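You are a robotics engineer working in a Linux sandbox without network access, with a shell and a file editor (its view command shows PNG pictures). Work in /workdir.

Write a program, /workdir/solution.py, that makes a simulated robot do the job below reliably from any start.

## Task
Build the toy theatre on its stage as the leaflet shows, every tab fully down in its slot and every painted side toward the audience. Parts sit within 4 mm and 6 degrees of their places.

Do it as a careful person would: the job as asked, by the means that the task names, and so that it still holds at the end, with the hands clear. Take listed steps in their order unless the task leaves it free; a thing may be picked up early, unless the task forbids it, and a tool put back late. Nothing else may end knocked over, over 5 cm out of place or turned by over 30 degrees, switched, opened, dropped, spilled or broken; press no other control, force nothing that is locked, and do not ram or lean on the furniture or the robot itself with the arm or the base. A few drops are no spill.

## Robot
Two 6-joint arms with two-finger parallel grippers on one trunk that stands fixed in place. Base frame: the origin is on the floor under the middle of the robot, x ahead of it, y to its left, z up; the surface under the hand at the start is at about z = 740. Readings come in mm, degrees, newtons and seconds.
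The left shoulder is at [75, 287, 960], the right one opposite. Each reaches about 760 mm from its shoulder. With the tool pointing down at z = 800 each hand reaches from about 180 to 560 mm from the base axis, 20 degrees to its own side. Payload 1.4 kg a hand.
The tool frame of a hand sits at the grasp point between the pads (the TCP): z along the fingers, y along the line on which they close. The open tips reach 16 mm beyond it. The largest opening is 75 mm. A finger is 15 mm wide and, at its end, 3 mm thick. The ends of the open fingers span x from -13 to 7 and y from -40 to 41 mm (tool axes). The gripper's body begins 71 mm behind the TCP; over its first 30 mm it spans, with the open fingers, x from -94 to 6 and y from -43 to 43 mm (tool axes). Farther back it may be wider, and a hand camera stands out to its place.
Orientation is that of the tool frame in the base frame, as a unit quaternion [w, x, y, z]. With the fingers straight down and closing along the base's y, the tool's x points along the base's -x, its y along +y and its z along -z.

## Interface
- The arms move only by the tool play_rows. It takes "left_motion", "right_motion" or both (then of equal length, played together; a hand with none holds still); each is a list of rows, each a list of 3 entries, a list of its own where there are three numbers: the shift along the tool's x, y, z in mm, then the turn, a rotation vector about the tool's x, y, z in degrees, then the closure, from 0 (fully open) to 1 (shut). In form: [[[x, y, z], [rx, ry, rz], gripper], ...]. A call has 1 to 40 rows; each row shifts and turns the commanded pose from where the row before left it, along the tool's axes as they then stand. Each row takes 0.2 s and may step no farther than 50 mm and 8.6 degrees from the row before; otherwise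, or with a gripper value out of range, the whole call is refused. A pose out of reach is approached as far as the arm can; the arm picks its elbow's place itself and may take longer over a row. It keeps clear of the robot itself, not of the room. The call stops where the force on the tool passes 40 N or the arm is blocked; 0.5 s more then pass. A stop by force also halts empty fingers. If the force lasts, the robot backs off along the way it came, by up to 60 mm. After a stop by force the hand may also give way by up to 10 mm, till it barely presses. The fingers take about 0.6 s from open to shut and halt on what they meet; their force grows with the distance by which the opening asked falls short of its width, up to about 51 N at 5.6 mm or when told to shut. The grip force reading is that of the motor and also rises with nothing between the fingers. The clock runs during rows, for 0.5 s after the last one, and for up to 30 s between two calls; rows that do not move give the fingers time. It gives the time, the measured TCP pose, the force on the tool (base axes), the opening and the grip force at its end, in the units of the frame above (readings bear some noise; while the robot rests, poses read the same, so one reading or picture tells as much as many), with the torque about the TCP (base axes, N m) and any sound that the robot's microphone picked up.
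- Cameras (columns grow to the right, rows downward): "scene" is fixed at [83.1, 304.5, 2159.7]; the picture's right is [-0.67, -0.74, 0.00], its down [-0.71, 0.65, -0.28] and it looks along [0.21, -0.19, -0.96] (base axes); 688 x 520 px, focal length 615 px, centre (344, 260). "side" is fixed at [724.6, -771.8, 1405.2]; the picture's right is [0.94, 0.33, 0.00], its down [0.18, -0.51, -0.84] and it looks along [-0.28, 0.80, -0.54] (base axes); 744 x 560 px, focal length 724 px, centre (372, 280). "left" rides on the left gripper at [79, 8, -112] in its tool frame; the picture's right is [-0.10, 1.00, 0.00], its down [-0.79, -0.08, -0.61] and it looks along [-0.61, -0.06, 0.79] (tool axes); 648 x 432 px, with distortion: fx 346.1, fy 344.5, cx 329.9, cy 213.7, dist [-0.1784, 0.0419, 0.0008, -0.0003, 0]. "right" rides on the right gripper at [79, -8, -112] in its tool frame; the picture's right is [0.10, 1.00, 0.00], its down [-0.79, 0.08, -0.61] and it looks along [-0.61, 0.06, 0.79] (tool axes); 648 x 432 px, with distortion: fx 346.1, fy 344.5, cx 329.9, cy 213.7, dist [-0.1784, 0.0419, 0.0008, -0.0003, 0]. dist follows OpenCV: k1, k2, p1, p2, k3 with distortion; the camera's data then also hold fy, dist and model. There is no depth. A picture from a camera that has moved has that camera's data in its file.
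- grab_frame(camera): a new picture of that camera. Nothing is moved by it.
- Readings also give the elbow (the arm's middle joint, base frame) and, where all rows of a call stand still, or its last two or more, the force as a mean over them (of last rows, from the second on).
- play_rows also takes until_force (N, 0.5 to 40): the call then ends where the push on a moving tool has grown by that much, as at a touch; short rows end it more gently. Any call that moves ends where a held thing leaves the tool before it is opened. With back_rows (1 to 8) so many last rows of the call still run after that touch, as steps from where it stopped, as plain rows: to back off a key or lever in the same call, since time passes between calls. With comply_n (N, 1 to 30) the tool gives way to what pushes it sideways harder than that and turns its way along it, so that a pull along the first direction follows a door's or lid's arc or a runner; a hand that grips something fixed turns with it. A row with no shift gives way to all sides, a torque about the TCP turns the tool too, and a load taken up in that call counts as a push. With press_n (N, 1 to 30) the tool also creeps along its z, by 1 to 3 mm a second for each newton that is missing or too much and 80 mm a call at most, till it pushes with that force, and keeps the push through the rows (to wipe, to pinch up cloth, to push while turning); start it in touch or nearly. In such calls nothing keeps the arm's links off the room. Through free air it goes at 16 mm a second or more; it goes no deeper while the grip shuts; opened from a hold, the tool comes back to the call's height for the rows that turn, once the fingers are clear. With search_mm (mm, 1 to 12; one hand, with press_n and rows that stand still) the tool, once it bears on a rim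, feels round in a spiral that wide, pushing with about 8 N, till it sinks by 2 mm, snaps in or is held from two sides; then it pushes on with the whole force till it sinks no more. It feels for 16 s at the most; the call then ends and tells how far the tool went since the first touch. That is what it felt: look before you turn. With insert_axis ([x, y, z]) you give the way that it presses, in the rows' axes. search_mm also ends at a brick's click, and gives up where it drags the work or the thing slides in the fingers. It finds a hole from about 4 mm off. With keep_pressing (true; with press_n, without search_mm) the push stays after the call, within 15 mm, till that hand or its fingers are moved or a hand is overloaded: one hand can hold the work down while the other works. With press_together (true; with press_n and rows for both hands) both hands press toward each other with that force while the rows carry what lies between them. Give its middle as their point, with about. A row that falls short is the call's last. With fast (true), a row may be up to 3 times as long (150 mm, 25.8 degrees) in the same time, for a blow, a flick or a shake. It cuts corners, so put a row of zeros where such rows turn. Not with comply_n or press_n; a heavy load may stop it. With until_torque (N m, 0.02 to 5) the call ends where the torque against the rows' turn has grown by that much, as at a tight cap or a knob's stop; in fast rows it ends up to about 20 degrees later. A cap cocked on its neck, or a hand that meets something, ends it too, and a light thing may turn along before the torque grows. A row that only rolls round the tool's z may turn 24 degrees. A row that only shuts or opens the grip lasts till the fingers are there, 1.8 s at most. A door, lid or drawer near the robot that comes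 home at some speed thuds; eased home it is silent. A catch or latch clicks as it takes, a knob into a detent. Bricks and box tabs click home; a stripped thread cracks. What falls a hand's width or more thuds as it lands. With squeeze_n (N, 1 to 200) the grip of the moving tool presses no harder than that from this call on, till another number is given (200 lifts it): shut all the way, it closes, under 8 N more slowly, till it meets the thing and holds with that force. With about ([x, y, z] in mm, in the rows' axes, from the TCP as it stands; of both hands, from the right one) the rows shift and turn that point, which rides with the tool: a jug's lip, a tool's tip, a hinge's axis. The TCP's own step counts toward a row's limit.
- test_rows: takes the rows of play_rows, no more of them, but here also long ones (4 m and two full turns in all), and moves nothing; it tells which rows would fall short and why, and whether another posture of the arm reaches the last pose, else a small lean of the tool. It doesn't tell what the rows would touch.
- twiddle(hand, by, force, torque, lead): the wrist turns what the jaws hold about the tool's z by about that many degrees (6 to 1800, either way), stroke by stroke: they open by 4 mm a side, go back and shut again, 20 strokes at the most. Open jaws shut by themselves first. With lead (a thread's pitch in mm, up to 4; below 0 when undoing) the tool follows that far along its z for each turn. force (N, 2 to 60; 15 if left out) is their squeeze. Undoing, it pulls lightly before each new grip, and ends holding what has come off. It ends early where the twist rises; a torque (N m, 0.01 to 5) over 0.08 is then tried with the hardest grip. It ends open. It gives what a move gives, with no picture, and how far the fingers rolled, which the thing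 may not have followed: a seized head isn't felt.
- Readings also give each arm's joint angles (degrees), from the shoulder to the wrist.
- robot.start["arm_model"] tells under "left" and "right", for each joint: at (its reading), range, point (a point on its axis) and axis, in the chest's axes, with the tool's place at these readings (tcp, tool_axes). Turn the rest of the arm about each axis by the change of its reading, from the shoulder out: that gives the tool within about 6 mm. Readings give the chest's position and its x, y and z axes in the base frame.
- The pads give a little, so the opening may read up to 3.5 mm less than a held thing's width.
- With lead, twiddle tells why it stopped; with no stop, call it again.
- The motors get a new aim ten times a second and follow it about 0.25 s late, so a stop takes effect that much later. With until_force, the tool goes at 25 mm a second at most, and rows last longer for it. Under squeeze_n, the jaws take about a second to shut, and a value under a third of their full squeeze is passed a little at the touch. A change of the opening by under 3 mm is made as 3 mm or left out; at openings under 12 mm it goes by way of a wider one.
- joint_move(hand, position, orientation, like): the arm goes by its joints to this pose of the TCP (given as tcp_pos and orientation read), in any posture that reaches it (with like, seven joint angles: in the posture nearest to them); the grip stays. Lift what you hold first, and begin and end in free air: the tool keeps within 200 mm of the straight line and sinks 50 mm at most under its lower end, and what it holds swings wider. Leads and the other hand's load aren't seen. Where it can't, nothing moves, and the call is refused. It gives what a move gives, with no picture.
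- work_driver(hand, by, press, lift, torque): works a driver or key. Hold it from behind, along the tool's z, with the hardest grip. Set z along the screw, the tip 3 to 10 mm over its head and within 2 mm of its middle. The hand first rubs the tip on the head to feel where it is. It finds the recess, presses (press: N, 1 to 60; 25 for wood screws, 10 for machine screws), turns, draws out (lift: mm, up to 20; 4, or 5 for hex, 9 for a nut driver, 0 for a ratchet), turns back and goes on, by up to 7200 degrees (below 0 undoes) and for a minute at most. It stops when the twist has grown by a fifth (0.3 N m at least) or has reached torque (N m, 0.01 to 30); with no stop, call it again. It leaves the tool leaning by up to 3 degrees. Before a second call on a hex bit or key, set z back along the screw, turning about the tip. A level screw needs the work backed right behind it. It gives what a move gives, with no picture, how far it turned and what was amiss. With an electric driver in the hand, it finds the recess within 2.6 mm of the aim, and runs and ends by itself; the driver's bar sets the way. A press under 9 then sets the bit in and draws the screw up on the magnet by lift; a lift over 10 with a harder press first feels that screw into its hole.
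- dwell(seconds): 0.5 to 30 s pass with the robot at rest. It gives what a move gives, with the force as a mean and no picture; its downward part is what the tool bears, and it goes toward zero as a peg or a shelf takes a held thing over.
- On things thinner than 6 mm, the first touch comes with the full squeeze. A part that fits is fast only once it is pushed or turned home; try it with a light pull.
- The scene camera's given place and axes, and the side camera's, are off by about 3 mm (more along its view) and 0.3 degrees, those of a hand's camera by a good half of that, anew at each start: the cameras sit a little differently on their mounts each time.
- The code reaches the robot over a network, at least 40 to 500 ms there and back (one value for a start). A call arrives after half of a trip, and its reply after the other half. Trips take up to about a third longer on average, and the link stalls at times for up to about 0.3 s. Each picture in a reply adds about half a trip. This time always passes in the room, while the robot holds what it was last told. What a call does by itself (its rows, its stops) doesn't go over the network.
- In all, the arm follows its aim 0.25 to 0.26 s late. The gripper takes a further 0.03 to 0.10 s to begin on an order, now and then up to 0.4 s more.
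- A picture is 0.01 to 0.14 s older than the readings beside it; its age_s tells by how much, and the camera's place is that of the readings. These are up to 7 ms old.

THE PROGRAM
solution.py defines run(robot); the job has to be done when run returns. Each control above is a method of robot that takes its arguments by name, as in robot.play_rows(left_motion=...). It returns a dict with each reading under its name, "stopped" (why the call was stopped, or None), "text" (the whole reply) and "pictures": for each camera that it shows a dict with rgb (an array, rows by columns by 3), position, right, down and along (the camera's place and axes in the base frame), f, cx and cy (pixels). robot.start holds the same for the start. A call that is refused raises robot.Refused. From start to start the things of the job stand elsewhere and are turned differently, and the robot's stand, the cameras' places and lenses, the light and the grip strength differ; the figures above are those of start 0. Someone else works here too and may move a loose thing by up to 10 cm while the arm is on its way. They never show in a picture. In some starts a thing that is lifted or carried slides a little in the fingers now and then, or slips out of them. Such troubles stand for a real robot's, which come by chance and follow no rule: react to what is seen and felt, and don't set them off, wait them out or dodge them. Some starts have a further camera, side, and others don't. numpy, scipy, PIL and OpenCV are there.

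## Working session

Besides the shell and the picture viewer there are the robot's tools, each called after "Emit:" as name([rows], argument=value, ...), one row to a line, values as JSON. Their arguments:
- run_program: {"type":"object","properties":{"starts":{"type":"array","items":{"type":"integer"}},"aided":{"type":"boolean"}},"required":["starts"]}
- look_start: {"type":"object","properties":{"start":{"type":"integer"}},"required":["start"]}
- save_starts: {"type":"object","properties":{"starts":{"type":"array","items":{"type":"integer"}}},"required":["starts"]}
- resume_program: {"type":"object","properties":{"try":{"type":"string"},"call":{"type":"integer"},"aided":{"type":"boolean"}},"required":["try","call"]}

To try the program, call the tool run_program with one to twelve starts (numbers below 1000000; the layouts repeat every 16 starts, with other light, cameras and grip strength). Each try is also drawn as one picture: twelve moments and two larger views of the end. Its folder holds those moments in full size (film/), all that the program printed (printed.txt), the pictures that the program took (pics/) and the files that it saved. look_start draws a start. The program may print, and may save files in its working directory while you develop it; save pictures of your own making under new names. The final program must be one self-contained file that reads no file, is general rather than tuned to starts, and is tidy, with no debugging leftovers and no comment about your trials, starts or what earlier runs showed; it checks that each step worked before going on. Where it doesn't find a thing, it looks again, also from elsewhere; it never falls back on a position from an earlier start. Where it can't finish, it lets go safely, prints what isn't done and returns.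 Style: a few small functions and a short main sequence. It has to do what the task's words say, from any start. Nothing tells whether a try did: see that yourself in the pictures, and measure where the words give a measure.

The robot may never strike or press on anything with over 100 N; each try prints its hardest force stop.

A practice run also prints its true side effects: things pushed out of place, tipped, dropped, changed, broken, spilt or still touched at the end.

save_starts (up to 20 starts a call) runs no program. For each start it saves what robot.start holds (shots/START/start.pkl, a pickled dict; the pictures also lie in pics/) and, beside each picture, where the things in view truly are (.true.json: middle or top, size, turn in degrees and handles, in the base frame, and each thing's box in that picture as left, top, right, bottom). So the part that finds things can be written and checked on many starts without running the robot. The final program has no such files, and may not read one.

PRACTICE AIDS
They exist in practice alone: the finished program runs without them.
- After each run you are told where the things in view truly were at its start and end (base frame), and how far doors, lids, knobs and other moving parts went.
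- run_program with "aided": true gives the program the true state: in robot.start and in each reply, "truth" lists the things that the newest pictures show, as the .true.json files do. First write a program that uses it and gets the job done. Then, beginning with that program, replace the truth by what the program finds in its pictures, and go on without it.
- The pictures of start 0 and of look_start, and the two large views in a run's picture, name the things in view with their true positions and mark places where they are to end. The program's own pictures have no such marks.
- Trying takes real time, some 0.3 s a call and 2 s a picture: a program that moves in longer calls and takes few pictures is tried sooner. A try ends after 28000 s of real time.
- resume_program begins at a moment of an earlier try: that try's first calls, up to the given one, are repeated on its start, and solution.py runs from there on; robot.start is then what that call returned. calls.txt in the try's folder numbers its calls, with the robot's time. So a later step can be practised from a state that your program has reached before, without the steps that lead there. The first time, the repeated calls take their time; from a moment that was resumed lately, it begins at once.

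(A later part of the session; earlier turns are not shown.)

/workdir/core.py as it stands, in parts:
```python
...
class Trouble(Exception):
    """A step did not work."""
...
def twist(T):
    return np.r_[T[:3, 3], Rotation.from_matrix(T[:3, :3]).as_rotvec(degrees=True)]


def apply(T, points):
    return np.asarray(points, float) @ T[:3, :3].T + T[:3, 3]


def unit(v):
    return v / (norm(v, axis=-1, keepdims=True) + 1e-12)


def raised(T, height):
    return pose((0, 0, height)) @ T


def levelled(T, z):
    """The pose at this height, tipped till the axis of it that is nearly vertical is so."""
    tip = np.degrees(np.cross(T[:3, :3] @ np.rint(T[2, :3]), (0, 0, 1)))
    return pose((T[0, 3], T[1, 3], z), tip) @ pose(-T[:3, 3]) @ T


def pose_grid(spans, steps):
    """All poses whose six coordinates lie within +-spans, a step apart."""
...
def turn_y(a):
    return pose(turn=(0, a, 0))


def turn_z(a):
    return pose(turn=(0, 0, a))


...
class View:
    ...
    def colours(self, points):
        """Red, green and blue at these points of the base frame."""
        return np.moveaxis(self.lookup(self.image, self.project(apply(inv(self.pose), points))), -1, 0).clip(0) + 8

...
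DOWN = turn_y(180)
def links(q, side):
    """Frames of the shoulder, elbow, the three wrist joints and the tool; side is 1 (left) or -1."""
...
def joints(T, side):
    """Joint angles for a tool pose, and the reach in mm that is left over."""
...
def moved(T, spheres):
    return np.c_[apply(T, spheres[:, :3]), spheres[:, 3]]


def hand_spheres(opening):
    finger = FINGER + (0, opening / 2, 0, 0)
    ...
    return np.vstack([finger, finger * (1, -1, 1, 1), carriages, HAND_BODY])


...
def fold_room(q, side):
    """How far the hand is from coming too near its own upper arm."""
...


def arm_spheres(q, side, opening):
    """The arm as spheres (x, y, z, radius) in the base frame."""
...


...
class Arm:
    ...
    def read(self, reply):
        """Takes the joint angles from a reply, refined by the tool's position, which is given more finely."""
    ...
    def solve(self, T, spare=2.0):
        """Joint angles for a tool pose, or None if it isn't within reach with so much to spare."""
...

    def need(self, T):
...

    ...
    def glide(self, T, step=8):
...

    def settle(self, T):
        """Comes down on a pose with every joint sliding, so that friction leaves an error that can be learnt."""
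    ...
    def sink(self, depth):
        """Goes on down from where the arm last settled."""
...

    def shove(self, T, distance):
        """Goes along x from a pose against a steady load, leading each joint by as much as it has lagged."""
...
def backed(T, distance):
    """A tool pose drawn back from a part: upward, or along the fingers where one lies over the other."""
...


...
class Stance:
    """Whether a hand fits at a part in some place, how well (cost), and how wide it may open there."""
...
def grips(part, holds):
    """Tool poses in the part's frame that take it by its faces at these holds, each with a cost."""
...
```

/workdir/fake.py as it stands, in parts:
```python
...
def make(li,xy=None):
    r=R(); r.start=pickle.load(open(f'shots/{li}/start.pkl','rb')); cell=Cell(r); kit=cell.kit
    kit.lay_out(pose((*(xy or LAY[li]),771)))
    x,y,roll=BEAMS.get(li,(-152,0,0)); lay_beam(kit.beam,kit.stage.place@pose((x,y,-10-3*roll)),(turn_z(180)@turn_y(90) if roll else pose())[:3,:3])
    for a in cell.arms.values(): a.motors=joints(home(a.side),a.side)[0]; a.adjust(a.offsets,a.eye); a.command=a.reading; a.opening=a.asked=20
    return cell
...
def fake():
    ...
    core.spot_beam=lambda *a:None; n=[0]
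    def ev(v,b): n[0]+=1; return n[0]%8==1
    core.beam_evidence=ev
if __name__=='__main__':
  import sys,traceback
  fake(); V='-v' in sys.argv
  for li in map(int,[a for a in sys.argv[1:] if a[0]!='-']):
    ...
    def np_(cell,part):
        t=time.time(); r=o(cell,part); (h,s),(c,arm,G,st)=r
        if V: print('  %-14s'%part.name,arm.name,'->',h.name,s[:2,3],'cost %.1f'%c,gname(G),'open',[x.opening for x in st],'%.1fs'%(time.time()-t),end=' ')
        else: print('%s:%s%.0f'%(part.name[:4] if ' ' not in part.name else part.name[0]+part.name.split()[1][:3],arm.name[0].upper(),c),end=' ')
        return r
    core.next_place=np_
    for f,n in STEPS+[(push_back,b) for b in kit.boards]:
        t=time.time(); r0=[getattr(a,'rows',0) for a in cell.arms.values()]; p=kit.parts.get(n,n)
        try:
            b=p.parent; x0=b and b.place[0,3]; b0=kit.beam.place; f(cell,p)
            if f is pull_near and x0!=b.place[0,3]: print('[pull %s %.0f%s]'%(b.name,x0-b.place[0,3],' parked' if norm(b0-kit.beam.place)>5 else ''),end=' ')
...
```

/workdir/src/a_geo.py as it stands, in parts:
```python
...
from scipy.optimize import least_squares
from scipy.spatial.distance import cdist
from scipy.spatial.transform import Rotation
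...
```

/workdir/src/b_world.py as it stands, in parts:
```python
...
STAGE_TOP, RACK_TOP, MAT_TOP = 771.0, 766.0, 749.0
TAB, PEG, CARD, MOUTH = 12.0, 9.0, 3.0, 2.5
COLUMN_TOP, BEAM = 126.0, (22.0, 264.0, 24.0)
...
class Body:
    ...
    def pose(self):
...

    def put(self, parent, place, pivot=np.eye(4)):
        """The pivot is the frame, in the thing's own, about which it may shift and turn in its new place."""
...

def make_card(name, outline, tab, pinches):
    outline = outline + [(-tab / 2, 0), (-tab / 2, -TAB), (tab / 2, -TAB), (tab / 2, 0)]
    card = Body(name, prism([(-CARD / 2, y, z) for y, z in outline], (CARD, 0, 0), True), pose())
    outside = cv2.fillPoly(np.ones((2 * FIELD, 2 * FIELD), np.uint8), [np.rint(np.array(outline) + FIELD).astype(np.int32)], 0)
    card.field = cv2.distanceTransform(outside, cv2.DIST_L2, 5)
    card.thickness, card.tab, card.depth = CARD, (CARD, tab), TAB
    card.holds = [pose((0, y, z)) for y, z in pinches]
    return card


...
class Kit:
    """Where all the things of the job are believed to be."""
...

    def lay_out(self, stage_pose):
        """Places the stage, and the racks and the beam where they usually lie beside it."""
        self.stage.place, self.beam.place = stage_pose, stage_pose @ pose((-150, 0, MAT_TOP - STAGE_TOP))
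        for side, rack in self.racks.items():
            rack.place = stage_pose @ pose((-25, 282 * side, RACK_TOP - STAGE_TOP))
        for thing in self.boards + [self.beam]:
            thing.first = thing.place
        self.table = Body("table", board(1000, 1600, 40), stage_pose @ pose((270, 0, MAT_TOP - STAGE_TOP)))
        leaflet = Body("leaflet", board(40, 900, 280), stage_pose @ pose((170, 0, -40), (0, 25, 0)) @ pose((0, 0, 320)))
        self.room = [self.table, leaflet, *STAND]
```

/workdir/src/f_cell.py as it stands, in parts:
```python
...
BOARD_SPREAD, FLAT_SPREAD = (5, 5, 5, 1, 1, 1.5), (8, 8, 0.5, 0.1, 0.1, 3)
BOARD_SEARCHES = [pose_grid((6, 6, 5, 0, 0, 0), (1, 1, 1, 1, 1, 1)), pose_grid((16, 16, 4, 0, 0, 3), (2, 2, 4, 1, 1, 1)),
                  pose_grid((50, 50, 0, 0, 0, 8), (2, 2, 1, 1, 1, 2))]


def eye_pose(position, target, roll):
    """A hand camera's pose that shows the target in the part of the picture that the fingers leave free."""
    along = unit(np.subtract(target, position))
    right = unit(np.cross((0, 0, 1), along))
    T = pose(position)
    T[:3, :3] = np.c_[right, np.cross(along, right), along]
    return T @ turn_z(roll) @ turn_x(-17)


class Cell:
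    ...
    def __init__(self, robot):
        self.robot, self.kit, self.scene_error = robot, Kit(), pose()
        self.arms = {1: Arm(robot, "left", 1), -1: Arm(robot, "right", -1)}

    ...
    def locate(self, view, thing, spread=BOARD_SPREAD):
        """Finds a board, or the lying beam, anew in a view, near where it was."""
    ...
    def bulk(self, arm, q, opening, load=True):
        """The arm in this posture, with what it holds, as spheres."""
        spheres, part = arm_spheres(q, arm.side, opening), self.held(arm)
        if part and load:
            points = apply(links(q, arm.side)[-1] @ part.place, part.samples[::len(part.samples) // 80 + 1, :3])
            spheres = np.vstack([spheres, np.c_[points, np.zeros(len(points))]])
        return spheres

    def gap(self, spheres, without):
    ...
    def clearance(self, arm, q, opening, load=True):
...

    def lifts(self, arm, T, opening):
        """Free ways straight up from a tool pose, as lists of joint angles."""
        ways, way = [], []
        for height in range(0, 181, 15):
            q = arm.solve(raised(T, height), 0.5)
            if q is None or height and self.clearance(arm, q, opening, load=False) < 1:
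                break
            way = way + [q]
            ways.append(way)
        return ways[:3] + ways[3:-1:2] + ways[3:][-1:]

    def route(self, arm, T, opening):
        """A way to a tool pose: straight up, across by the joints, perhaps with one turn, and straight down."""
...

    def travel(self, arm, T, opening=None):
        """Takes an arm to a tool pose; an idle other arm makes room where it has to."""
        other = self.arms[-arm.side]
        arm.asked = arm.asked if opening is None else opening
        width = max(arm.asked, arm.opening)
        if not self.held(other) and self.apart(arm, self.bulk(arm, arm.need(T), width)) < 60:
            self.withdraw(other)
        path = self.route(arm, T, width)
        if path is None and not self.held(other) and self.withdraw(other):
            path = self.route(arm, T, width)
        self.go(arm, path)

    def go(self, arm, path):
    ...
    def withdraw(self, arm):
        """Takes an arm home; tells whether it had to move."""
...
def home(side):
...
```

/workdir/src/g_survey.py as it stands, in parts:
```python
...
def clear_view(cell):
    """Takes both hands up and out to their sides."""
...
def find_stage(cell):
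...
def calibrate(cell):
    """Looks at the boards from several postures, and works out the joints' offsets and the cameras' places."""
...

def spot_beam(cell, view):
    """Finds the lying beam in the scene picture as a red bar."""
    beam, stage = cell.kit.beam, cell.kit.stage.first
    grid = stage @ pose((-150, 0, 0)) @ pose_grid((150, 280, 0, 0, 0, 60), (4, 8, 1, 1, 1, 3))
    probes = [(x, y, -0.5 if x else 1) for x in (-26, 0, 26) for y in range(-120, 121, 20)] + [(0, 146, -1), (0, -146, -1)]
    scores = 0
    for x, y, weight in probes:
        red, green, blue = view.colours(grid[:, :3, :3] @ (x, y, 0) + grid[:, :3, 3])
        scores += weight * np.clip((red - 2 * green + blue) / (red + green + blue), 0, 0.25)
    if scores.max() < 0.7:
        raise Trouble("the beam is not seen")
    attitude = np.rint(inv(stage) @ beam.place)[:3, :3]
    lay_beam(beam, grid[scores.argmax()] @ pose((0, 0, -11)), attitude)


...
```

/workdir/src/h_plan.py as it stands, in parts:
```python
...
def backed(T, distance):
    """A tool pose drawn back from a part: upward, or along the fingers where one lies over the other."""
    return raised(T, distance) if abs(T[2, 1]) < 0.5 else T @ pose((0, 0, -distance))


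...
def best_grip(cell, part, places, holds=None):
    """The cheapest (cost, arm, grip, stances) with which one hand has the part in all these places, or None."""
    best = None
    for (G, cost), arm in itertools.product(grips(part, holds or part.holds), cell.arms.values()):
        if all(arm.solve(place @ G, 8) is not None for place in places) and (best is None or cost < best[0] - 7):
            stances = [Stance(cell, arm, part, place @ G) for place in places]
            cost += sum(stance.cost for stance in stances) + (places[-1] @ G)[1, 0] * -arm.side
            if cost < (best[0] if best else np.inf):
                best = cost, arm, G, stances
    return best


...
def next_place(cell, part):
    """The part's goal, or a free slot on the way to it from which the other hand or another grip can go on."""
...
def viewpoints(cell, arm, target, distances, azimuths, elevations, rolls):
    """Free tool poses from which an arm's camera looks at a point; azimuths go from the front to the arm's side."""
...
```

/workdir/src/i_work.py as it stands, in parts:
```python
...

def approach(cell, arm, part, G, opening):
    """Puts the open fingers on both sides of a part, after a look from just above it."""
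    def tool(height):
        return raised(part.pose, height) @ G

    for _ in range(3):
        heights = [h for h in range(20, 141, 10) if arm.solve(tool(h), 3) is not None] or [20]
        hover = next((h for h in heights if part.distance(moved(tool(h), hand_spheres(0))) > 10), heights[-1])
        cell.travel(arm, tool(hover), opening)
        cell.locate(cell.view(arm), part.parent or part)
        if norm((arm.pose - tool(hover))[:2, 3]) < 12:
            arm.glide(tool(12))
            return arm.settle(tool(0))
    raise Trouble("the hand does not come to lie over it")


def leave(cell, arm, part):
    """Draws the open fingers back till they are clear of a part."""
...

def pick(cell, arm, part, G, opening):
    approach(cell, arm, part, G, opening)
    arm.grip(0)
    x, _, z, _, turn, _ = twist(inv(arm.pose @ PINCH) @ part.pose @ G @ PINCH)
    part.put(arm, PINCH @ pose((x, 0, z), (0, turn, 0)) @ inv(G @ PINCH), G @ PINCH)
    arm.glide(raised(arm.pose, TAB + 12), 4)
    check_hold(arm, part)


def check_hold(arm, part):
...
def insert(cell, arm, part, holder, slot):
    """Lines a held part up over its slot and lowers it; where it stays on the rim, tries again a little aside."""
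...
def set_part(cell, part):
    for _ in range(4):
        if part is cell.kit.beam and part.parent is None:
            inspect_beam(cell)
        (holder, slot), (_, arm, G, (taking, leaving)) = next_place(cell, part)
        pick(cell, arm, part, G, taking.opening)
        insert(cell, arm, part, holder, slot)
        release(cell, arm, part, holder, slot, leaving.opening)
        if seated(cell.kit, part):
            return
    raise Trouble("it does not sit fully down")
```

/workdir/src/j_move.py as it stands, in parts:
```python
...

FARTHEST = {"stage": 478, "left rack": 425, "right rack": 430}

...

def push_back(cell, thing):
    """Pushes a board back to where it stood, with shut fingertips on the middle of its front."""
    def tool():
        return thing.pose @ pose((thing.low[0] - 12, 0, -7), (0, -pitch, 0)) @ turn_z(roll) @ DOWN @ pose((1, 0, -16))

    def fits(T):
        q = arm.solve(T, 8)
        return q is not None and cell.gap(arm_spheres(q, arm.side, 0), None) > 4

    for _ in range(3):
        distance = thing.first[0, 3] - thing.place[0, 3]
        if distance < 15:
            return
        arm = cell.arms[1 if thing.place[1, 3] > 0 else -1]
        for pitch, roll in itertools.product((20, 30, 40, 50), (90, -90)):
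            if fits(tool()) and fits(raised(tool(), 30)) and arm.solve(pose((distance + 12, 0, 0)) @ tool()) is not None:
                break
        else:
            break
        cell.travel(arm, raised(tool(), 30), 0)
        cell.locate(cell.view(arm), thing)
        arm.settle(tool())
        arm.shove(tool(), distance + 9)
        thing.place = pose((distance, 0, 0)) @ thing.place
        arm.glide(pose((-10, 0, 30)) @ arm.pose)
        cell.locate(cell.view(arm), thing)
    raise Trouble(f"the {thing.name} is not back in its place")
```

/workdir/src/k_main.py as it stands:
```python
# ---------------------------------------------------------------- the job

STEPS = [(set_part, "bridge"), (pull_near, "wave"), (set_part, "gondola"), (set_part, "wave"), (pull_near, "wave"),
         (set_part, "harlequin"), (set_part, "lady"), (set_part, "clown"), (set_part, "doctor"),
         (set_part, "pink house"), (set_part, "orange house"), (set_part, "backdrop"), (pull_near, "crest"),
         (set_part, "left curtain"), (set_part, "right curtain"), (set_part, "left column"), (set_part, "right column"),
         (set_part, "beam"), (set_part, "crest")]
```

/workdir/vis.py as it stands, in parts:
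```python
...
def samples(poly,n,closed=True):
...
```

```bash
cd /workdir; python3 - <<'E'
def sub(f,a,b,n=1):
    s=open('src/'+f).read(); assert s.count(a)>=1,(f,a); open('src/'+f,'w').write(s.replace(a,b) if n==0 else s.replace(a,b,n))
s=open('src/g_survey.py').read(); s=s[:s.index('def spot_beam')]
s+='''def spot_beam(kit, view):
    """Finds the lying beam in the scene picture as a red bar."""
    grid = kit.stage.first @ pose((-120, 0, 5)) @ pose_grid((180, 400, 0, 0, 0, 45), (4, 8, 1, 1, 1, 3))
    probes = [(x, y, -0.5 if x else 1) for x in (-26, 0, 26) for y in range(-120, 121, 20)] + [(0, 146, -1), (0, -146, -1)]
    scores = 0
    for x, y, weight in probes:
        red, green, blue = view.colours(grid[:, :3, :3] @ (x, y, 0) + grid[:, :3, 3])
        scores += weight * np.clip((red - 2 * green + blue) / (red + green + blue), 0, 0.25)
    if scores.max() < 0.7:
        raise Trouble("the beam is not seen")
    kit.lay_beam(kit.lying(grid[scores.argmax()]))


def overview(cell):
    """With the hands out of the way, finds again in the scene picture what lies loose."""
    for arm in cell.arms.values():
        cell.withdraw(arm)
    view = cell.view()
    if cell.kit.beam.parent is None:
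        spot_beam(cell.kit, view)
    for thing in cell.kit.boards:
        cell.locate(view, thing, FLAT_SPREAD)


def beam_evidence(view, T):
    """How well a view bears out a pose of the beam: swags on the upper half of its front, a dark slot on top."""
    camera, evidence = apply(inv(T), view.pose[:3, 3]), 0
    if unit(camera - (-11, 0, 12))[0] < -0.25:
        upper, lower = [view.colours(apply(T, [(-11, y, z) for y in range(-100, 101)])) for z in (15, 5.5)]
        evidence += np.log(upper[1]).std() - np.log(lower[1]).std() - 0.05
    if unit(camera - (0, 0, 24))[2] > 0.25:
        slot, beside = [view.colours(apply(T, [(0, y + at, 24) for y in range(-10, 11)])) for at in (0, 40)]
        evidence += min(np.log(beside[0].mean() / slot[0].mean()), 0.6) - 0.2
    return evidence


def inspect_beam(cell):
    """Looks at the lying beam from near, to tell where exactly it is and which of its faces is which."""
    beam, middle = cell.kit.beam, pose((0, 0, BEAM[2] / 2))
    arm = cell.arms[1 if beam.place[1, 3] > 0 else -1]
    posts = viewpoints(cell, arm, (beam.place @ middle)[:3, 3], (280, 340, 400), (0, 180, 150), (60, 68), (0, 90, -90, 45, -45))
    cell.go(arm, next(filter(None, (cell.route(arm, T, arm.opening) for T in posts)), None))
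    view = cell.view(arm)
    cell.locate(view, beam)
    options = [beam.place @ middle @ turn_y(roll) @ turn_z(facing) @ inv(middle) for roll in (0, 90, 180, 270) for facing in (0, 180)]
    cell.kit.lay_beam(max(options, key=lambda T: beam_evidence(view, T)))
    cell.locate(view, beam)
    if beam_evidence(view, beam.place) < 0.1:
        raise Trouble("neither the beam's slot nor its pattern is seen")


def survey(cell):
    clear_view(cell)
    find_stage(cell)
    calibrate(cell)
    overview(cell)
    inspect_beam(cell)


'''
open('src/g_survey.py','w').write(s)
sub('b_world.py','''    def lay_out(self, stage_pose):''','''    def lying(self, middle):
        """The beam's pose when laid along the y axis of this level pose, on the same face as now."""
        under = [thing.place[2, 3] for thing in self.boards if thing.distance(np.r_[middle[:2, 3], 760, 0][None]) < 0]
        attitude = pose()
        attitude[:3, :3] = np.rint(inv(self.stage.first) @ self.beam.place)[:3, :3]
        return levelled(middle, max(under + [MAT_TOP]) + BEAM[2] / 2) @ attitude @ pose((0, 0, -BEAM[2] / 2))

    def lay_beam(self, T):
        self.beam.put(None, T)
        self.beam.first = T

    def lay_out(self, stage_pose):''')
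sub('i_work.py','''        if part is cell.kit.beam and part.parent is None:
            inspect_beam(cell)
''','''        if part.parent is None:
            overview(cell)
''')
sub('h_plan.py','''best[0] - 7)''','''best[0] - 8)''')
s=open('src/j_move.py').read(); a=s.index('FARTHEST ='); b=s.index('def push_back')
s=s[:a]+'''NEAR = {"stage": 432, "left rack": 398, "right rack": 420}   # x of a board's middle at which all its slots are in reach


def within_reach(cell, part):
    try:
        return next_place(cell, part)[1][0] < 23
    except Trouble:
        return False


def park_beam(cell):
    """Lays the beam across the free middle of a rack."""
    kit, beam, options = cell.kit, cell.kit.beam, []
    for side, rack in kit.racks.items():
        spot = kit.lying(rack.place @ pose((0, 12 * side, 0)))
        if cell.gap(outline(beam, raised(spot, 20)), beam) > 10:
            options += [(*grip, spot) for grip in [best_grip(cell, beam, [beam.place, spot])] if grip]
    if not options:
        raise Trouble("the beam cannot be laid out of the way")
    _, arm, G, (taking, leaving), spot = min(options, key=lambda option: option[0])
    pick(cell, arm, beam, G, taking.opening)
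    cell.travel(arm, raised(spot, 25) @ inv(beam.place))
    arm.settle(raised(spot, 6) @ inv(beam.place))
    arm.sink(12)
    check_hold(arm, beam)
    arm.grip(leaving.opening)
    kit.lay_beam(spot)
    leave(cell, arm, beam)


def pull_near(cell, handle, *needed):
    """Where needed parts are out of reach, pulls a board nearer, with a finger behind a part that stands in it."""
    thing, beam = handle.parent, cell.kit.beam
    if all(within_reach(cell, part) for part in needed):
        return
    for _ in range(4):
        overview(cell)
        distance = thing.place[0, 3] - NEAR[thing.name]
        if distance < 8:
            return
        pulled, points = pose((-distance, 0, 0)), outline(beam, beam.place)
        if points[:, 2].min() < MAT_TOP + 8 and any(thing.distance(points + (x, 0, 0, 0)) < 6 for x in np.arange(0, distance + 10, 10)):
            park_beam(cell)
        grip = best_grip(cell, handle, [handle.pose, pulled @ handle.pose], [pose((0, -handle.place[1, 3], 16))])
        if grip is None:
            break
        _, arm, G, stances = grip
        approach(cell, arm, handle, G, min(stance.opening for stance in stances))
        arm.shove(handle.pose @ G, -distance - (arm.opening - CARD) / 2)
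        thing.place = pulled @ thing.place
        leave(cell, arm, handle)
    raise Trouble(f"the {thing.name} does not come within reach")


'''+'''def push_back(cell, thing):
    """Pushes a board back toward where it stood, with shut fingertips on its front, beside its middle to steer it."""
    def tool():
        aside = 4 * twist(inv(thing.first) @ thing.place)[5]
        front = thing.place @ pose((thing.low[0] - 12, np.clip(aside, -40, 40), -7))
        return front @ turn_y(-pitch) @ turn_z(roll) @ DOWN @ pose((1, 0, -16))

    def fits(T):
        q = arm.solve(T, 8)
        return q is not None and cell.gap(arm_spheres(q, arm.side, 0), None) > 4

    arm = cell.arms[1 if thing.place[1, 3] > 0 else -1]
    for _ in range(5):
        distance = min(thing.first[0, 3] - thing.place[0, 3], 50)
        if distance < 18:
            return
        for pitch, roll in itertools.product((20, 30, 40, 50), (90, -90)):
            if fits(tool()) and fits(raised(tool(), 30)) and arm.solve(pose((distance + 12, 0, 0)) @ tool()) is not None:
                break
        else:
            break
        cell.travel(arm, raised(tool(), 30), 0)
        cell.locate(cell.view(arm), thing)
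        arm.settle(tool())
        arm.shove(tool(), distance + 9)
        thing.place = pose((distance, 0, 0)) @ thing.place
        arm.glide(pose((-10, 0, 30)) @ arm.pose)
        cell.locate(cell.view(arm), thing)
    raise Trouble(f"the {thing.name} is not back in its place")


'''
open('src/j_move.py','w').write(s)
sub('b_world.py','''def make_card(''','''def outline(thing, T):
    """Some points on a thing's edges when it has this pose, as spheres."""
    points = apply(T, thing.samples[::len(thing.samples) // 80 + 1, :3])
    return np.c_[points, np.zeros(len(points))]


def make_card(''')
sub('f_cell.py','''        if part and load:
            points = apply(links(q, arm.side)[-1] @ part.place, part.samples[::len(part.samples) // 80 + 1, :3])
            spheres = np.vstack([spheres, np.c_[points, np.zeros(len(points))]])
        return spheres''','''        return np.vstack([spheres, dots(part, links(q, arm.side)[-1] @ part.place)]) if part and load else spheres''')
sub('b_world.py','def outline(thing, T)','def dots(thing, T)')
sub('j_move.py','outline(beam','dots(beam',0)
open('src/k_main.py','w').write('''# ---------------------------------------------------------------- the job

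STEPS = [(pull_near, "wave", "backdrop"), (set_part, "bridge"), (set_part, "gondola"), (set_part, "wave"),
         (pull_near, "wave", "backdrop"), (set_part, "harlequin"), (set_part, "lady"), (set_part, "clown"),
         (set_part, "doctor"), (set_part, "pink house"), (set_part, "orange house"), (set_part, "backdrop"),
         (pull_near, "crest", "left curtain", "right curtain"), (set_part, "left curtain"), (set_part, "right curtain"),
         (set_part, "left column"), (set_part, "right column"), (set_part, "beam"), (set_part, "crest")]
''')
s=open('fake.py').read()
s=s.replace("lay_beam(kit.beam,kit.stage.place@pose((x,y,-10-3*roll)),(turn_z(180)@turn_y(90) if roll else pose())[:3,:3])","kit.beam.place=turn_z(180)@turn_y(90) if roll else pose(); kit.lay_beam(kit.lying(kit.stage.place@pose((x,y,0))))")
s=s.replace("""n=[0]
    def ev(v,b): n[0]+=1; return n[0]%8==1
    core.beam_evidence=ev""","core.beam_evidence=lambda v,T:1")
s=s.replace("for f,n in STEPS+[(push_back,b) for b in kit.boards]:","for f,n,*more in [(lambda c,p:inspect_beam(c),'beam')]+STEPS+[(push_back,b) for b in kit.boards]:").replace("f(cell,p)","Q[0]=f is pull_near; f(cell,p,*[kit.parts[m] for m in more])")
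s=s.replace("        if V: print('  %-14s'","        if Q[0]: pass\n        elif V: print('  %-14s'").replace("fake(); V=","fake(); Q=[0]; V=")
open('fake.py','w').write(s)
E
./build.sh; python3 fake.py 0 2 7 8 10 12 3 4 > v/f1.txt 2>&1 & python3 fake.py 5 9 11 1 6 13 14 15 > v/f2.txt 2>&1; wait; cat v/f1.txt v/f2.txt
```

```text
Still running in the background as job /tmp/bash_jobs.1000/2cd8581a7a10 (pid 4116).
```

```bash
cd /workdir; cat v/f1.txt v/f2.txt
```

```text
layout 0 (485, 40) [pull left rack 62] brid:L11 gond:L12 wave:L13 [pull stage 53 parked] harl:R9 lady:R8 clow:R8 doct:R8 phou:L12 ohou:L9 back:L15 [pull right rack 40] lcur:R13 rcur:R9 lcol:R13 rcol:R8 beam:L8 cres:R9 
   !! push_back stage TROUBLE there is no free way ['push_back', 'travel', 'go'] 
   !! push_back left rack TROUBLE the left rack is not back in its place ['push_back'] 
layout 2 (490, -4) [pull left rack 67] brid:L12 gond:L13 wave:L14 [pull stage 58 parked] harl:R8 lady:R8 clow:R8 doct:R8 phou:L13 ohou:L9 back:L14 [pull right rack 45] lcur:R12 rcur:R9 lcol:R12 rcol:R8 beam:R9 cres:R8 
   !! push_back left rack TROUBLE the left rack is not back in its place ['push_back'] 
layout 7 (480, 154) [pull left rack 57 parked] brid:L11 gond:L12 wave:L11 [pull stage 48] harl:L9 lady:R10 clow:L8 doct:R9 phou:L11 ohou:L8 back:L18 lcur:R17 
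   !! set_part left curtain TROUBLE there is no free way ['set_part', 'insert', 'take_post', 'go'] rcur:R14 lcol:L16 rcol:R9 
   !! set_part beam TROUBLE no grip reaches both its place and its goal ['set_part', 'np_', 'next_place'] cres:L9 
layout 8 (484, 132) [pull left rack 61] brid:L11 gond:L12 wave:L11 [pull stage 52 parked] harl:L10 lady:R9 clow:L8 doct:R8 phou:L11 ohou:L8 back:L17 lcur:R17 
   !! set_part left curtain TROUBLE there is no free way ['set_part', 'insert', 'take_post', 'go'] rcur:R17 lcol:R11 lcol:L8 rcol:R8 beam:L7 cres:R11 
   !! push_back stage TROUBLE there is no free way ['push_back', 'travel', 'go'] 
layout 10 (523, 52) [pull left rack 100] brid:L15 gond:L14 wave:L13 [pull stage 91 parked] harl:R9 lady:R8 clow:R9 doct:R8 phou:L12 ohou:L9 back:L15 [pull right rack 78] lcur:R13 rcur:R9 lcol:R14 rcol:R8 beam:L8 cres:R9 
   !! push_back stage TROUBLE there is no free way ['push_back', 'travel', 'go'] 
   !! push_back left rack TROUBLE the left rack is not back in its place ['push_back'] 
layout 12 (529, 111) [pull left rack 106 parked] brid:L20 gond:L14 wave:L12 [pull stage 97] harl:R10 lady:R9 clow:L9 doct:R9 phou:L11 ohou:L8 back:L17 
   !! pull_near crest TROUBLE there is no free way ['pull_near', 'overview', 'withdraw', 'go'] 
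   !! set_part left curtain TROUBLE no grip reaches both its place and its goal ['set_part', 'np_', 'next_place'] 
   !! set_part right curtain TROUBLE no grip reaches both its place and its goal ['set_part', 'np_', 'next_place'] lcol:R11 lcol:L8 rcol:R9 beam:R12 cres:R10 
   !! push_back stage TROUBLE there is no free way ['push_back', 'travel', 'go'] 
layout 3 (392, 112) brid:L7 gond:L10 wave:L10 harl:L9 lady:R8 clow:L8 doct:R8 phou:L9 ohou:L7 back:L10 lcur:R13 rcur:R8 lcol:L15 rcol:R8 beam:L9 cres:L9 
layout 4 (388, 46) brid:L7 gond:L10 wave:L9 harl:R8 lady:R8 clow:R8 doct:R7 phou:L10 ohou:L8 back:L10 lcur:R11 rcur:R8 lcol:R16 rcol:R8 
   !! set_part beam TROUBLE no grip reaches both its place and its goal ['set_part', 'np_', 'next_place'] cres:R8 
layout 5 (446, -85) brid:L11 gond:R11 wave:L16 harl:R8 lady:R7 clow:R8 doct:R7 phou:L15 ohou:L13 back:L19 
   !! set_part backdrop TROUBLE there is no free way ['set_part', 'pick', 'approach', 'travel', 'go'] lcur:R11 rcur:R9 lcol:R11 rcol:R8 
   !! set_part beam TROUBLE no grip reaches both its place and its goal ['set_part', 'np_', 'next_place'] cres:R7 
layout 9 (439, -2) brid:L9 gond:L11 wave:L12 harl:R8 lady:R8 clow:R8 doct:R8 phou:L14 ohou:L10 back:L21 
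   !! set_part backdrop TROUBLE there is no free way ['set_part', 'pick', 'approach', 'travel', 'go'] lcur:R12 rcur:R9 lcol:R12 rcol:R8 beam:R10 cres:R8 
layout 11 (439, 112) brid:L8 gond:L10 wave:L9 harl:L9 lady:R9 clow:L8 doct:R8 phou:L12 ohou:L9 back:L20 lcur:R18 
   !! set_part left curtain TROUBLE there is no free way ['set_part', 'insert', 'travel', 'withdraw', 'go'] rcur:R10 lcol:L17 rcol:R8 beam:L9 cres:L9 
layout 1 (388, 21) brid:L8 gond:L10 wave:L9 harl:R8 lady:R7 clow:R8 doct:R7 phou:L10 ohou:L8 back:L11 lcur:R11 rcur:R7 lcol:R12 rcol:R8 beam:L9 cres:R8 
layout 6 (429, 57) brid:L8 gond:L10 wave:L9 harl:R9 lady:R8 clow:R8 doct:R8 phou:L11 ohou:L9 back:L18 lcur:R13 
   !! set_part left curtain TROUBLE there is no free way ['set_part', 'insert', 'travel', 'withdraw', 'go'] rcur:R9 lcol:R14 rcol:R8 beam:L9 cres:R9 
layout 13 (431, 18) brid:L9 gond:L11 wave:L10 harl:R9 lady:R8 clow:R8 doct:R8 phou:L12 ohou:L9 back:L15 lcur:R12 rcur:R8 lcol:R12 rcol:R8 beam:L9 cres:R8 
layout 14 (386, 22) brid:L8 gond:L10 wave:L9 harl:R8 lady:R7 clow:R8 doct:R7 phou:L10 ohou:L8 back:L10 lcur:R10 rcur:R7 lcol:R12 rcol:R8 beam:L9 cres:R8 
layout 15 (377, 71) brid:L8 gond:L10 wave:L9 harl:R9 lady:R7 clow:R8 doct:R8 phou:L9 ohou:L7 back:L9 lcur:R11 rcur:R8 lcol:L16 rcol:R8 beam:L9 cres:R8 
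```

```bash
cd /workdir; cat > t30.py <<'E'
from fake import *
fake()
for li in (5,7,4):
    cell=make(li); kit=cell.kit; b=kit.beam
    for n,p in kit.parts.items():
        if n not in('beam','crest'): p.put(*p.goal)
    goal=kit.stage.pose@kit.goal(b)[1]; print('layout',li,b.pose[:3,3],goal[:3,3])
    for G,c in grips(b,[b.holds[0 if li==4 else 3]]):
        for arm in cell.arms.values():
            out=[]
            for P in (b.pose,goal):
                q,sl=joints(P@G,arm.side); sp=arm_spheres(q,arm.side,36)
                w=min([t for t in kit.things+kit.room if t is not b],key=lambda t:t.distance(sp))
                out.append((arm.solve(P@G,8) is not None,'%s sl%.0f %s %.0f f%.0f'%(q.round().astype(int).tolist(),sl,w.name,w.distance(sp),fold_room(q,arm.side))))
            if out[1][0] and abs((b.pose@G)[2,2])>.6: print(arm.name,(b.pose@G)[:3,2].round(1),out[0][0],out[0][1],'|',out[1][1])
E
python3 t30.py | cut -c1-190 | awk 'NR<=62'
```

```text
layout 5 [240.  33. 761.] [364. -85. 897.]
left [ 0.  0. -1.] False [53, 22, 132, 26, 90, 143] sl251 table 6 f168 | [73, 53, 106, -70, 163, -90] sl160 shelf -26 f172
left [ 0.  -0.2 -1. ] True [59, 27, 123, 22, 85, -31] sl216 table 5 f158 | [72, 47, 122, -79, 172, 90] sl214 shelf -26 f207
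left [ 0.   0.2 -1. ] False [57, 27, 123, 39, 95, 147] sl215 table 5 f180 | [73, 50, 115, -75, 153, -90] sl190 shelf -26 f183
left [ 0.  -0.2 -1. ] False [49, 19, 141, 13, 83, 140] sl285 table 5 f151 | [73, 57, 97, -64, 173, -90] sl129 shelf -25 f159
left [ 0.   0.3 -0.9] False [59, 33, 112, 52, 100, 151] sl179 table 4 f185 | [71, 47, 123, -80, 141, -90] sl219 shelf -26 f196
layout 7 [277. 314. 761.] [398. 154. 897.]
right [ 0. -0. -1.] False [70, 85, 14, 81, 90, 160] sl-73 table -0 f176 | [72, 64, 80, -55, 162, -90] sl85 shelf -9 f171
right [ 0.  0. -1.] False [73, 86, 14, 81, 90, -17] sl-154 table 9 f98 | [69, 53, 108, -71, 159, 90] sl165 shelf -13 f218
right [ 0.   0.2 -1. ] False [69, 86, 14, 71, 86, 160] sl-33 table 3 f187 | [72, 71, 67, -47, 172, -90] sl54 shelf 0 f152
right [ 0.  -0.2 -1. ] False [71, 85, 14, 91, 93, 161] sl-114 table 1 f160 | [71, 59, 92, -61, 151, -90] sl115 shelf -14 f190
right [ 0.   0.2 -1. ] False [72, 85, 14, 72, 87, -18] sl-113 table -1 f126 | [70, 56, 100, -66, 170, 90] sl138 shelf -15 f221
right [ 0.  -0.2 -1. ] False [73, 87, 14, 89, 93, -16] sl-193 shelf 7 f73 | [66, 50, 115, -75, 146, 90] sl188 shelf -7 f212
right [ 0.  -0.3 -0.9] False [72, 86, 14, 100, 96, 163] sl-155 shelf 2 f133 | [70, 55, 101, -67, 140, -90] sl143 shelf -15 f209
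right [ 0.  -0.3 -0.9] False [74, 88, 14, 97, 95, -15] sl-230 shelf -1 f50 | [62, 48, 120, -78, 132, 90] sl205 shelf 4 f208
right [ 0.  -0.5 -0.9] False [73, 87, 14, 108, 99, 165] sl-194 shelf -8 f108 | [68, 52, 109, -71, 128, -90] sl169 shelf -12 f213
right [ 0.  -0.6 -0.8] False [73, 88, 14, 117, 101, 167] sl-231 shelf -16 f83 | [65, 50, 116, -75, 115, -90] sl191 shelf -5 f209
layout 4 [208.  14. 749.] [306.  46. 897.]
right [ 0.  0. -1.] True [67, 39, 102, 39, 90, -23] sl146 shelf 0 f171 | [58, 46, 55, 80, 90, -32] sl33 left curtain 53 f119
left [ 0. -0. -1.] True [66, 35, 110, 35, 90, -24] sl172 shelf 0 f159 | [50, 26, 86, 68, 90, -40] sl100 right curtain 53 f148
right [ 0.   0.2 -1. ] True [66, 32, 114, 25, 86, -24] sl185 shelf -8 f176 | [56, 35, 71, 65, 84, -34] sl64 left curtain 58 f162
left [ 0.  -0.2 -1. ] True [64, 28, 121, 22, 86, -26] sl210 shelf -7 f158 | [47, 19, 95, 58, 83, -42] sl126 right curtain 58 f163
left [ 0.   0.2 -1. ] True [68, 43, 98, 48, 94, -22] sl135 shelf 2 f152 | [53, 34, 76, 77, 96, -37] sl75 right curtain 46 f126
right [ 0.   0.3 -0.9] True [63, 26, 125, 11, 81, -25] sl224 shelf -8 f175 | [53, 27, 85, 52, 78, -35] sl96 left curtain 61 f189
left [ 0.  -0.3 -0.9] True [61, 22, 131, 9, 80, -27] sl248 shelf -7 f154 | [44, 12, 104, 49, 76, -44] sl153 right curtain 61 f172
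right [ 0.   0.5 -0.9] True [61, 22, 135, -4, 76, -26] sl262 shelf -8 f173 | [50, 20, 97, 39, 71, -36] sl130 right column 58 f207
left [ 0.  -0.5 -0.9] True [58, 19, 141, -5, 75, -28] sl285 shelf -8 f151 | [40, 7, 113, 40, 67, -46] sl180 left column 58 f175
right [ 0.   0.6 -0.8] True [58, 21, 144, -20, 70, -26] sl298 shelf -8 f166 | [48, 15, 108, 26, 64, -35] sl164 right column 36 f217
left [ 0.  -0.6 -0.8] True [55, 18, 149, -21, 68, -28] sl320 shelf -8 f148 | [36, 3, 121, 31, 59, -47] sl208 left column 36 f175
```

```bash
cd /workdir; cat > t30.py <<'E'
from fake import *
fake()
for li,xy in ((5,None),(7,None),(7,(432,154)),(13,None),(14,None)):
    cell=make(li,xy); kit=cell.kit; b=kit.beam
    for n,p in kit.parts.items():
        if n not in('beam','crest'): p.put(*p.goal)
    b.place=turn_z(180)@turn_y(90); kit.lay_beam(kit.lying(kit.racks[1].place))
    goal=kit.stage.pose@kit.goal(b)[1]; print('layout',li,goal[:3,3]); res=[]
    for G,c in grips(b,[pose((0,0,12),(0,-90,0))@pose((0,y,5)) for y in range(-90,91,30)]):
        if cell.gap(moved(b.pose@G,hand_spheres(36)),b)<2: continue
        for arm in cell.arms.values():
            s=Stance(cell,arm,b,goal@G)
            if s.cost<99 and arm.solve(raised(goal@G,35),8) is not None:
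                q,sl=joints(goal@G,arm.side); sp=arm_spheres(q,arm.side,36)
                res.append((s.cost+c,arm.name,apply(G,(-1,0,5))[1].round(),(goal@G)[:2,2].round(1),(goal@G)[:2,0].round(1),q.round().astype(int).tolist(),round(cell.gap(sp,b)),round(s.cost,1)))
    print(len(res))
    for r in sorted(res,key=lambda r:r[0])[:6]: print('  %.1f'%r[0],*r[1:])
E
python3 t30.py | cut -c1-190
```

```text
layout 5 [364. -85. 897.]
0
layout 7 [398. 154. 897.]
0
layout 7 [350. 154. 897.]
0
layout 13 [349.  18. 897.]
0
layout 14 [304.  22. 897.]
0
```

```bash
cd /workdir; cat > t30.py <<'E'
from fake import *
fake()
for li,xy in ((5,None),(7,None),(7,(432,154))):
    cell=make(li,xy); kit=cell.kit; b=kit.beam
    for n,p in kit.parts.items():
        if n not in('beam','crest'): p.put(*p.goal)
    b.place=turn_z(180)@turn_y(90); kit.lay_beam(kit.lying(kit.racks[1].place))
    goal=kit.stage.pose@kit.goal(b)[1]; print('layout',li,goal[:3,3]); res=[]
    for G,c in grips(b,[pose((0,0,12),(0,-90,0))@pose((0,y,5)) for y in range(-90,91,30)]):
        g0=cell.gap(moved(b.pose@G,hand_spheres(36)),b)
        if g0<0: continue
        for arm in cell.arms.values():
            q=arm.solve(goal@G,8)
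            if q is not None:
                sp=arm_spheres(q,arm.side,36); w=min([t for t in kit.things+kit.room if t is not b],key=lambda t:t.distance(sp))
                res.append((-w.distance(sp),w.name,arm.name,apply(G,(-1,0,5))[1].round(),(goal@G)[:2,2].round(1),(goal@G)[:2,0].round(1),q.round().astype(int).tolist(),round(g0),[arm.solve(T,1) is not None for T in (raised(goal@G,35),backed(goal@G,40))]))
    print(len(res))
    for r in sorted(res,key=lambda r:r[0])[:8]: print('  %.1f'%-r[0],*r[1:])
E
python3 t30.py | cut -c1-190
```

```text
layout 5 [364. -85. 897.]
33
  -20.8 shelf left -90.0 [ 0.9 -0.3] [-0.3 -0.9] [68, 49, 118, -77, 138, 90] 5 [True, True]
  -22.2 shelf left -60.0 [ 0.9 -0.3] [-0.3 -0.9] [66, 46, 126, -82, 136, 90] 5 [True, False]
  -25.4 shelf left 0.0 [1.  0.2] [-0.2  1. ] [73, 57, 97, -64, 173, -90] 5 [True, False]
  -25.6 shelf left -90.0 [ 0.8 -0.6] [0.6 0.8] [71, 50, 114, -74, 121, -90] 3 [True, True]
  -25.7 shelf left 30.0 [1.  0.2] [-0.2  1. ] [72, 53, 106, -69, 172, -90] 5 [True, False]
  -25.9 shelf left -90.0 [ 1.  -0.2] [-0.2 -1. ] [71, 51, 113, -73, 151, 90] 5 [True, True]
  -25.9 shelf left -60.0 [ 0.8 -0.6] [0.6 0.8] [69, 47, 122, -79, 119, -90] 3 [True, True]
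  -26.0 shelf left 60.0 [1.  0.2] [-0.2  1. ] [71, 50, 114, -74, 171, -90] 5 [True, False]
layout 7 [398. 154. 897.]
59
  7.5 shelf right 60.0 [0.9 0.3] [-0.3  0.9] [66, 54, 104, -68, 136, 90] 5 [True, True]
  5.6 shelf right 30.0 [0.9 0.3] [-0.3  0.9] [64, 51, 112, -73, 134, 90] 5 [True, True]
  4.0 left column right 90.0 [0.9 0.3] [-0.3  0.9] [67, 58, 95, -63, 137, 90] 5 [True, True]
  3.6 shelf right 0.0 [0.9 0.3] [-0.3  0.9] [62, 48, 120, -78, 132, 90] 5 [True, True]
  3.5 shelf right -30.0 [0.6 0.8] [ 0.8 -0.6] [59, 46, 127, -83, 99, -90] 4 [True, False]
  1.3 shelf right 30.0 [ 1.  -0.2] [-0.2 -1. ] [73, 78, 50, -38, 173, -90] 5 [True, False]
  1.3 shelf right -30.0 [0.9 0.3] [-0.3  0.9] [60, 46, 127, -82, 130, 90] 5 [True, False]
  0.2 shelf right 0.0 [ 1.  -0.2] [-0.2 -1. ] [72, 71, 67, -47, 172, -90] 5 [True, False]
layout 7 [350. 154. 897.]
41
  -25.3 shelf right 90.0 [0.9 0.3] [-0.3  0.9] [73, 56, 100, -66, 143, 90] 5 [True, True]
  -25.7 shelf right 60.0 [0.9 0.3] [-0.3  0.9] [72, 52, 109, -71, 142, 90] 5 [True, True]
  -25.9 shelf right 30.0 [0.9 0.3] [-0.3  0.9] [70, 49, 117, -76, 140, 90] 5 [True, True]
  -26.0 shelf right 90.0 [0.9 0.3] [ 0.3 -0.9] [78, 67, 74, -51, 148, -90] 4 [True, True]
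  -26.0 shelf right 0.0 [1. 0.] [ 0. -1.] [77, 62, 85, -57, 167, -90] 6 [True, True]
  -26.0 shelf right 0.0 [1.  0.2] [ 0.2 -1. ] [77, 57, 96, -64, 157, -90] 5 [True, True]
  -26.0 shelf right 0.0 [1.  0.2] [-0.2  1. ] [72, 48, 120, -78, 152, 90] 5 [True, True]
  -26.0 shelf right 0.0 [0.9 0.3] [ 0.3 -0.9] [76, 54, 106, -69, 146, -90] 4 [True, True]
```

```bash
cd /workdir
python3 - <<'E'
def sub(f,a,b,n=1):
    s=open('src/'+f).read(); assert s.count(a)>=1,(f,a); open('src/'+f,'w').write(s.replace(a,b) if n==0 else s.replace(a,b,n))
s=open('src/f_cell.py').read(); a=s.index('    def lifts('); b=s.index('    def travel(')
s=s[:a]+'''    def lift(self, arm, T, opening):
        """Joint angles along the free way straight up from a tool pose."""
        way = []
        for height in range(0, 181, 15):
            q = arm.solve(raised(T, height), 0.5)
            if q is None or height and self.clearance(arm, q, opening, load=False) < 1:
                break
            way.append(q)
        return way

    def waypoints(self, arm, start, end):
        """Some postures above the work, near both ends of a move and between them."""
        poses = [pose(self.random.uniform((-200, -150, 0), (30, 150, 230))) @ links(start + share * (end - start), arm.side)[-1]
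                 @ pose(turn=self.random.normal(0, 10, 3)) for share in self.random.choice((0, 0.3, 0.7, 1), 150)]
        return [q for q in map(arm.solve, poses + [home(arm.side)]) if q is not None]

    def route(self, arm, T, opening):
        """The shortest roomy way to a tool pose: straight up, across by the joints, and straight down; or None."""
        def blocked(i, j):
            for q in [nodes[j], *stretch(nodes[j], nodes[i])[::-4], *stretch(nodes[j], nodes[i])]:
                if q.tobytes() not in room:
                    room[q.tobytes()] = self.clearance(arm, q, opening)
                if room[q.tobytes()] < least:
                    return True

        up, down = self.lift(arm, arm.pose, opening) or [arm.q], self.lift(arm, T, opening) or [arm.need(T)]
        nodes, room = np.array(up + self.waypoints(arm, up[0], down[0]) + down[::-1]), {}
        rails = [(i, i + 1) for i in [*range(len(up) - 1), *range(len(nodes) - len(down), len(nodes) - 1)]]
        levels = np.array([self.clearance(arm, q, opening) for q in nodes])
        for least, tries in ((22, 40), (12, 80), (4, 250)):
            lengths = (cdist(nodes * LEVERS, nodes * LEVERS) + 60) * np.outer(levels > least, levels > least)
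            for i, j in rails:
                lengths[i, j] = 20
            for _ in range(tries):
                before, corners = dijkstra(lengths, indices=0, return_predecessors=True)[1], [len(nodes) - 1]
                while corners[0] > 0:
                    corners.insert(0, before[corners[0]])
                if corners[0] < 0:
                    break
                legs = list(zip(corners, corners[1:]))
                bad = next((leg for leg in legs if leg not in rails and blocked(*leg)), None)
                if bad is None:
                    return [q for i, j in legs for q in (
                        [nodes[j]] if (i, j) in rails else [nodes[i], *stretch(nodes[i], nodes[j]), nodes[j]])]
                lengths[bad] = 0

'''+s[b:]
s=s.replace('''def eye_pose(''','''LEVERS = (8, 8, 7, 4, 3, 2)   # mm by which a degree of each joint may move the hand


def stretch(start, end):
    return np.linspace(start, end, int(np.abs(end - start) @ LEVERS / 22) + 2)[1:]


def eye_pose(''',1).replace('''2, 2, 1, 1, 1, 2))]


LEVERS''','''2, 2, 1, 1, 1, 2))]
LEVERS''').replace("self.robot, self.kit, self.scene_error = robot, Kit(), pose()","self.robot, self.kit, self.scene_error, self.random = robot, Kit(), pose(), np.random.default_rng(0)")
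open('src/f_cell.py','w').write(s)
sub('a_geo.py','from scipy.spatial.distance','from scipy.sparse.csgraph import dijkstra\nfrom scipy.spatial.distance')
sub('h_plan.py','''    """A tool pose drawn back from a part: upward, or along the fingers where one lies over the other."""
    return raised(T, distance) if abs(T[2, 1]) < 0.5 else T @ pose((0, 0, -distance))''','''    """A tool pose drawn back along its fingers."""
    return T @ pose((0, 0, -distance))''')
s=open('src/i_work.py').read(); a=s.index('def approach'); b=s.index('def pick')
s=s[:a]+'''def stand_off(cell, arm, part, T):
    """The nearest tool pose behind or above this one at which the fingers are clear of a part."""
    for distance in range(10, 151, 10):
        for away in (raised(T, distance), backed(T, distance), backed(raised(T, distance / 2), distance)):
            q = arm.solve(away, 3)
            if q is not None and part.distance(moved(away, hand_spheres(0))) > 13 and cell.gap(arm_spheres(q, arm.side, 20), part) > 6:
                return away
    raise Trouble("there is no room for the hand")


def approach(cell, arm, part, G, opening):
    """Puts the open fingers on both sides of a part, after a look from just off it."""
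    for _ in range(3):
        believed = part.pose @ G
        cell.travel(arm, stand_off(cell, arm, part, believed), opening)
        cell.locate(cell.view(arm), part.parent or part)
        if norm((part.pose @ G - believed)[:3, 3]) < 9:
            arm.glide(raised(part.pose @ G, 12))
            return arm.settle(part.pose @ G)
    raise Trouble("the hand does not come to lie over it")


def leave(cell, arm, part):
    arm.glide(stand_off(cell, arm, part, arm.pose), 6)


'''+s[b:]
open('src/i_work.py','w').write(s)
sub('j_move.py','''    for _ in range(5):
        distance = min(''','''    for _ in range(5):
        distance = min(''')
E
./build.sh; timeout 560 python3 fake.py 0 7 12 5 > v/f1.txt 2>&1 & timeout 560 python3 fake.py 8 11 6 9 > v/f2.txt 2>&1; wait; cat v/f1.txt v/f2.txt
```

```text
layout 0 (485, 40) [pull left rack 62] brid:L11 gond:L13 wave:L13 [pull stage 53 parked] harl:R9 lady:R8 clow:R8 doct:R8 phou:L13 ohou:L9 back:L15 [pull right rack 40] lcur:R13 rcur:R9 lcol:R14 rcol:R8 beam:L8 cres:R9 
   !! push_back left rack TROUBLE the left rack is not back in its place ['push_back'] 
layout 7 (480, 154) [pull left rack 57 parked] brid:L11 gond:L12 wave:L11 [pull stage 48] harl:L9 lady:R10 clow:L8 doct:R9 phou:L11 ohou:L8 back:L18 
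   !! set_part backdrop TROUBLE there is no room for the hand ['set_part', 'pick', 'approach', 'stand_off'] lcur:R17 lcur:L7 rcur:R14 lcol:L17 rcol:R9 
   !! set_part beam TROUBLE no grip reaches both its place and its goal ['set_part', 'np_', 'next_place'] cres:L11 
layout 12 (529, 111) 
   !! pull_near wave TROUBLE the beam cannot be laid out of the way ['pull_near', 'park_beam'] brid:L12 brid:L20 gond:L15 wave:L13 [pull stage 97 parked] harl:R10 lady:R9 clow:L9 doct:R9 phou:L14 
   !! set_part pink house TROUBLE there is no room for the hand ['set_part', 'pick', 'approach', 'stand_off'] ohou:L14 
   !! set_part orange house TROUBLE there is no room for the hand ['set_part', 'pick', 'approach', 'stand_off'] 
   !! set_part backdrop TROUBLE no grip reaches both its place and its goal ['set_part', 'np_', 'next_place'] [pull right rack 84] lcur:R17 rcur:R10 lcol:L18 rcol:R8 beam:L8 cres:R10 
layout 5 (446, -85) brid:L13 gond:R11 wave:L17 harl:R8 lady:R7 clow:R8 doct:R7 phou:L15 ohou:L13 back:L19 
   !! set_part backdrop TROUBLE there is no room for the hand ['set_part', 'pick', 'approach', 'stand_off'] lcur:R11 
   !! set_part left curtain TROUBLE there is no room for the hand ['set_part', 'pick', 'approach', 'stand_off'] rcur:R9 lcol:R11 rcol:R8 
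   !! set_part beam TROUBLE no grip reaches both its place and its goal ['set_part', 'np_', 'next_place'] cres:R7 
layout 8 (484, 132) [pull left rack 61] brid:L11 gond:L12 wave:L11 [pull stage 52 parked] harl:L10 lady:R9 clow:L8 doct:R8 phou:L11 ohou:L8 back:L17 
   !! set_part backdrop TROUBLE there is no room for the hand ['set_part', 'pick', 'approach', 'stand_off'] lcur:R17 lcur:L8 rcur:R17 
   !! set_part right curtain TROUBLE there is no room for the hand ['set_part', 'pick', 'approach', 'stand_off'] lcol:R11 lcol:L8 rcol:R8 beam:L7 cres:R11 
layout 11 (439, 112) brid:L8 gond:L10 wave:L9 harl:L9 lady:R9 clow:L8 doct:R8 phou:L12 
   !! set_part pink house TROUBLE there is no room for the hand ['set_part', 'pick', 'approach', 'stand_off'] ohou:L9 back:L20 
   !! set_part backdrop TROUBLE there is no room for the hand ['set_part', 'pick', 'approach', 'stand_off'] lcur:R18 rcur:R10 lcol:L17 rcol:R8 beam:L9 cres:L9 
layout 6 (429, 57) brid:L8 gond:L10 wave:L9 harl:R9 lady:R8 clow:R8 doct:R8 phou:L11 ohou:L9 back:L18 
   !! set_part backdrop TROUBLE there is no room for the hand ['set_part', 'pick', 'approach', 'stand_off'] lcur:R13 rcur:R9 lcol:R17 rcol:R8 beam:L9 cres:R9 
layout 9 (439, -2) brid:L10 gond:L11 wave:L12 harl:R8 lady:R8 clow:R8 doct:R8 phou:L14 ohou:L10 back:L21 
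   !! set_part backdrop TROUBLE there is no room for the hand ['set_part', 'pick', 'approach', 'stand_off'] lcur:R12 rcur:R9 lcol:R12 rcol:R8 beam:R10 cres:R8 
```

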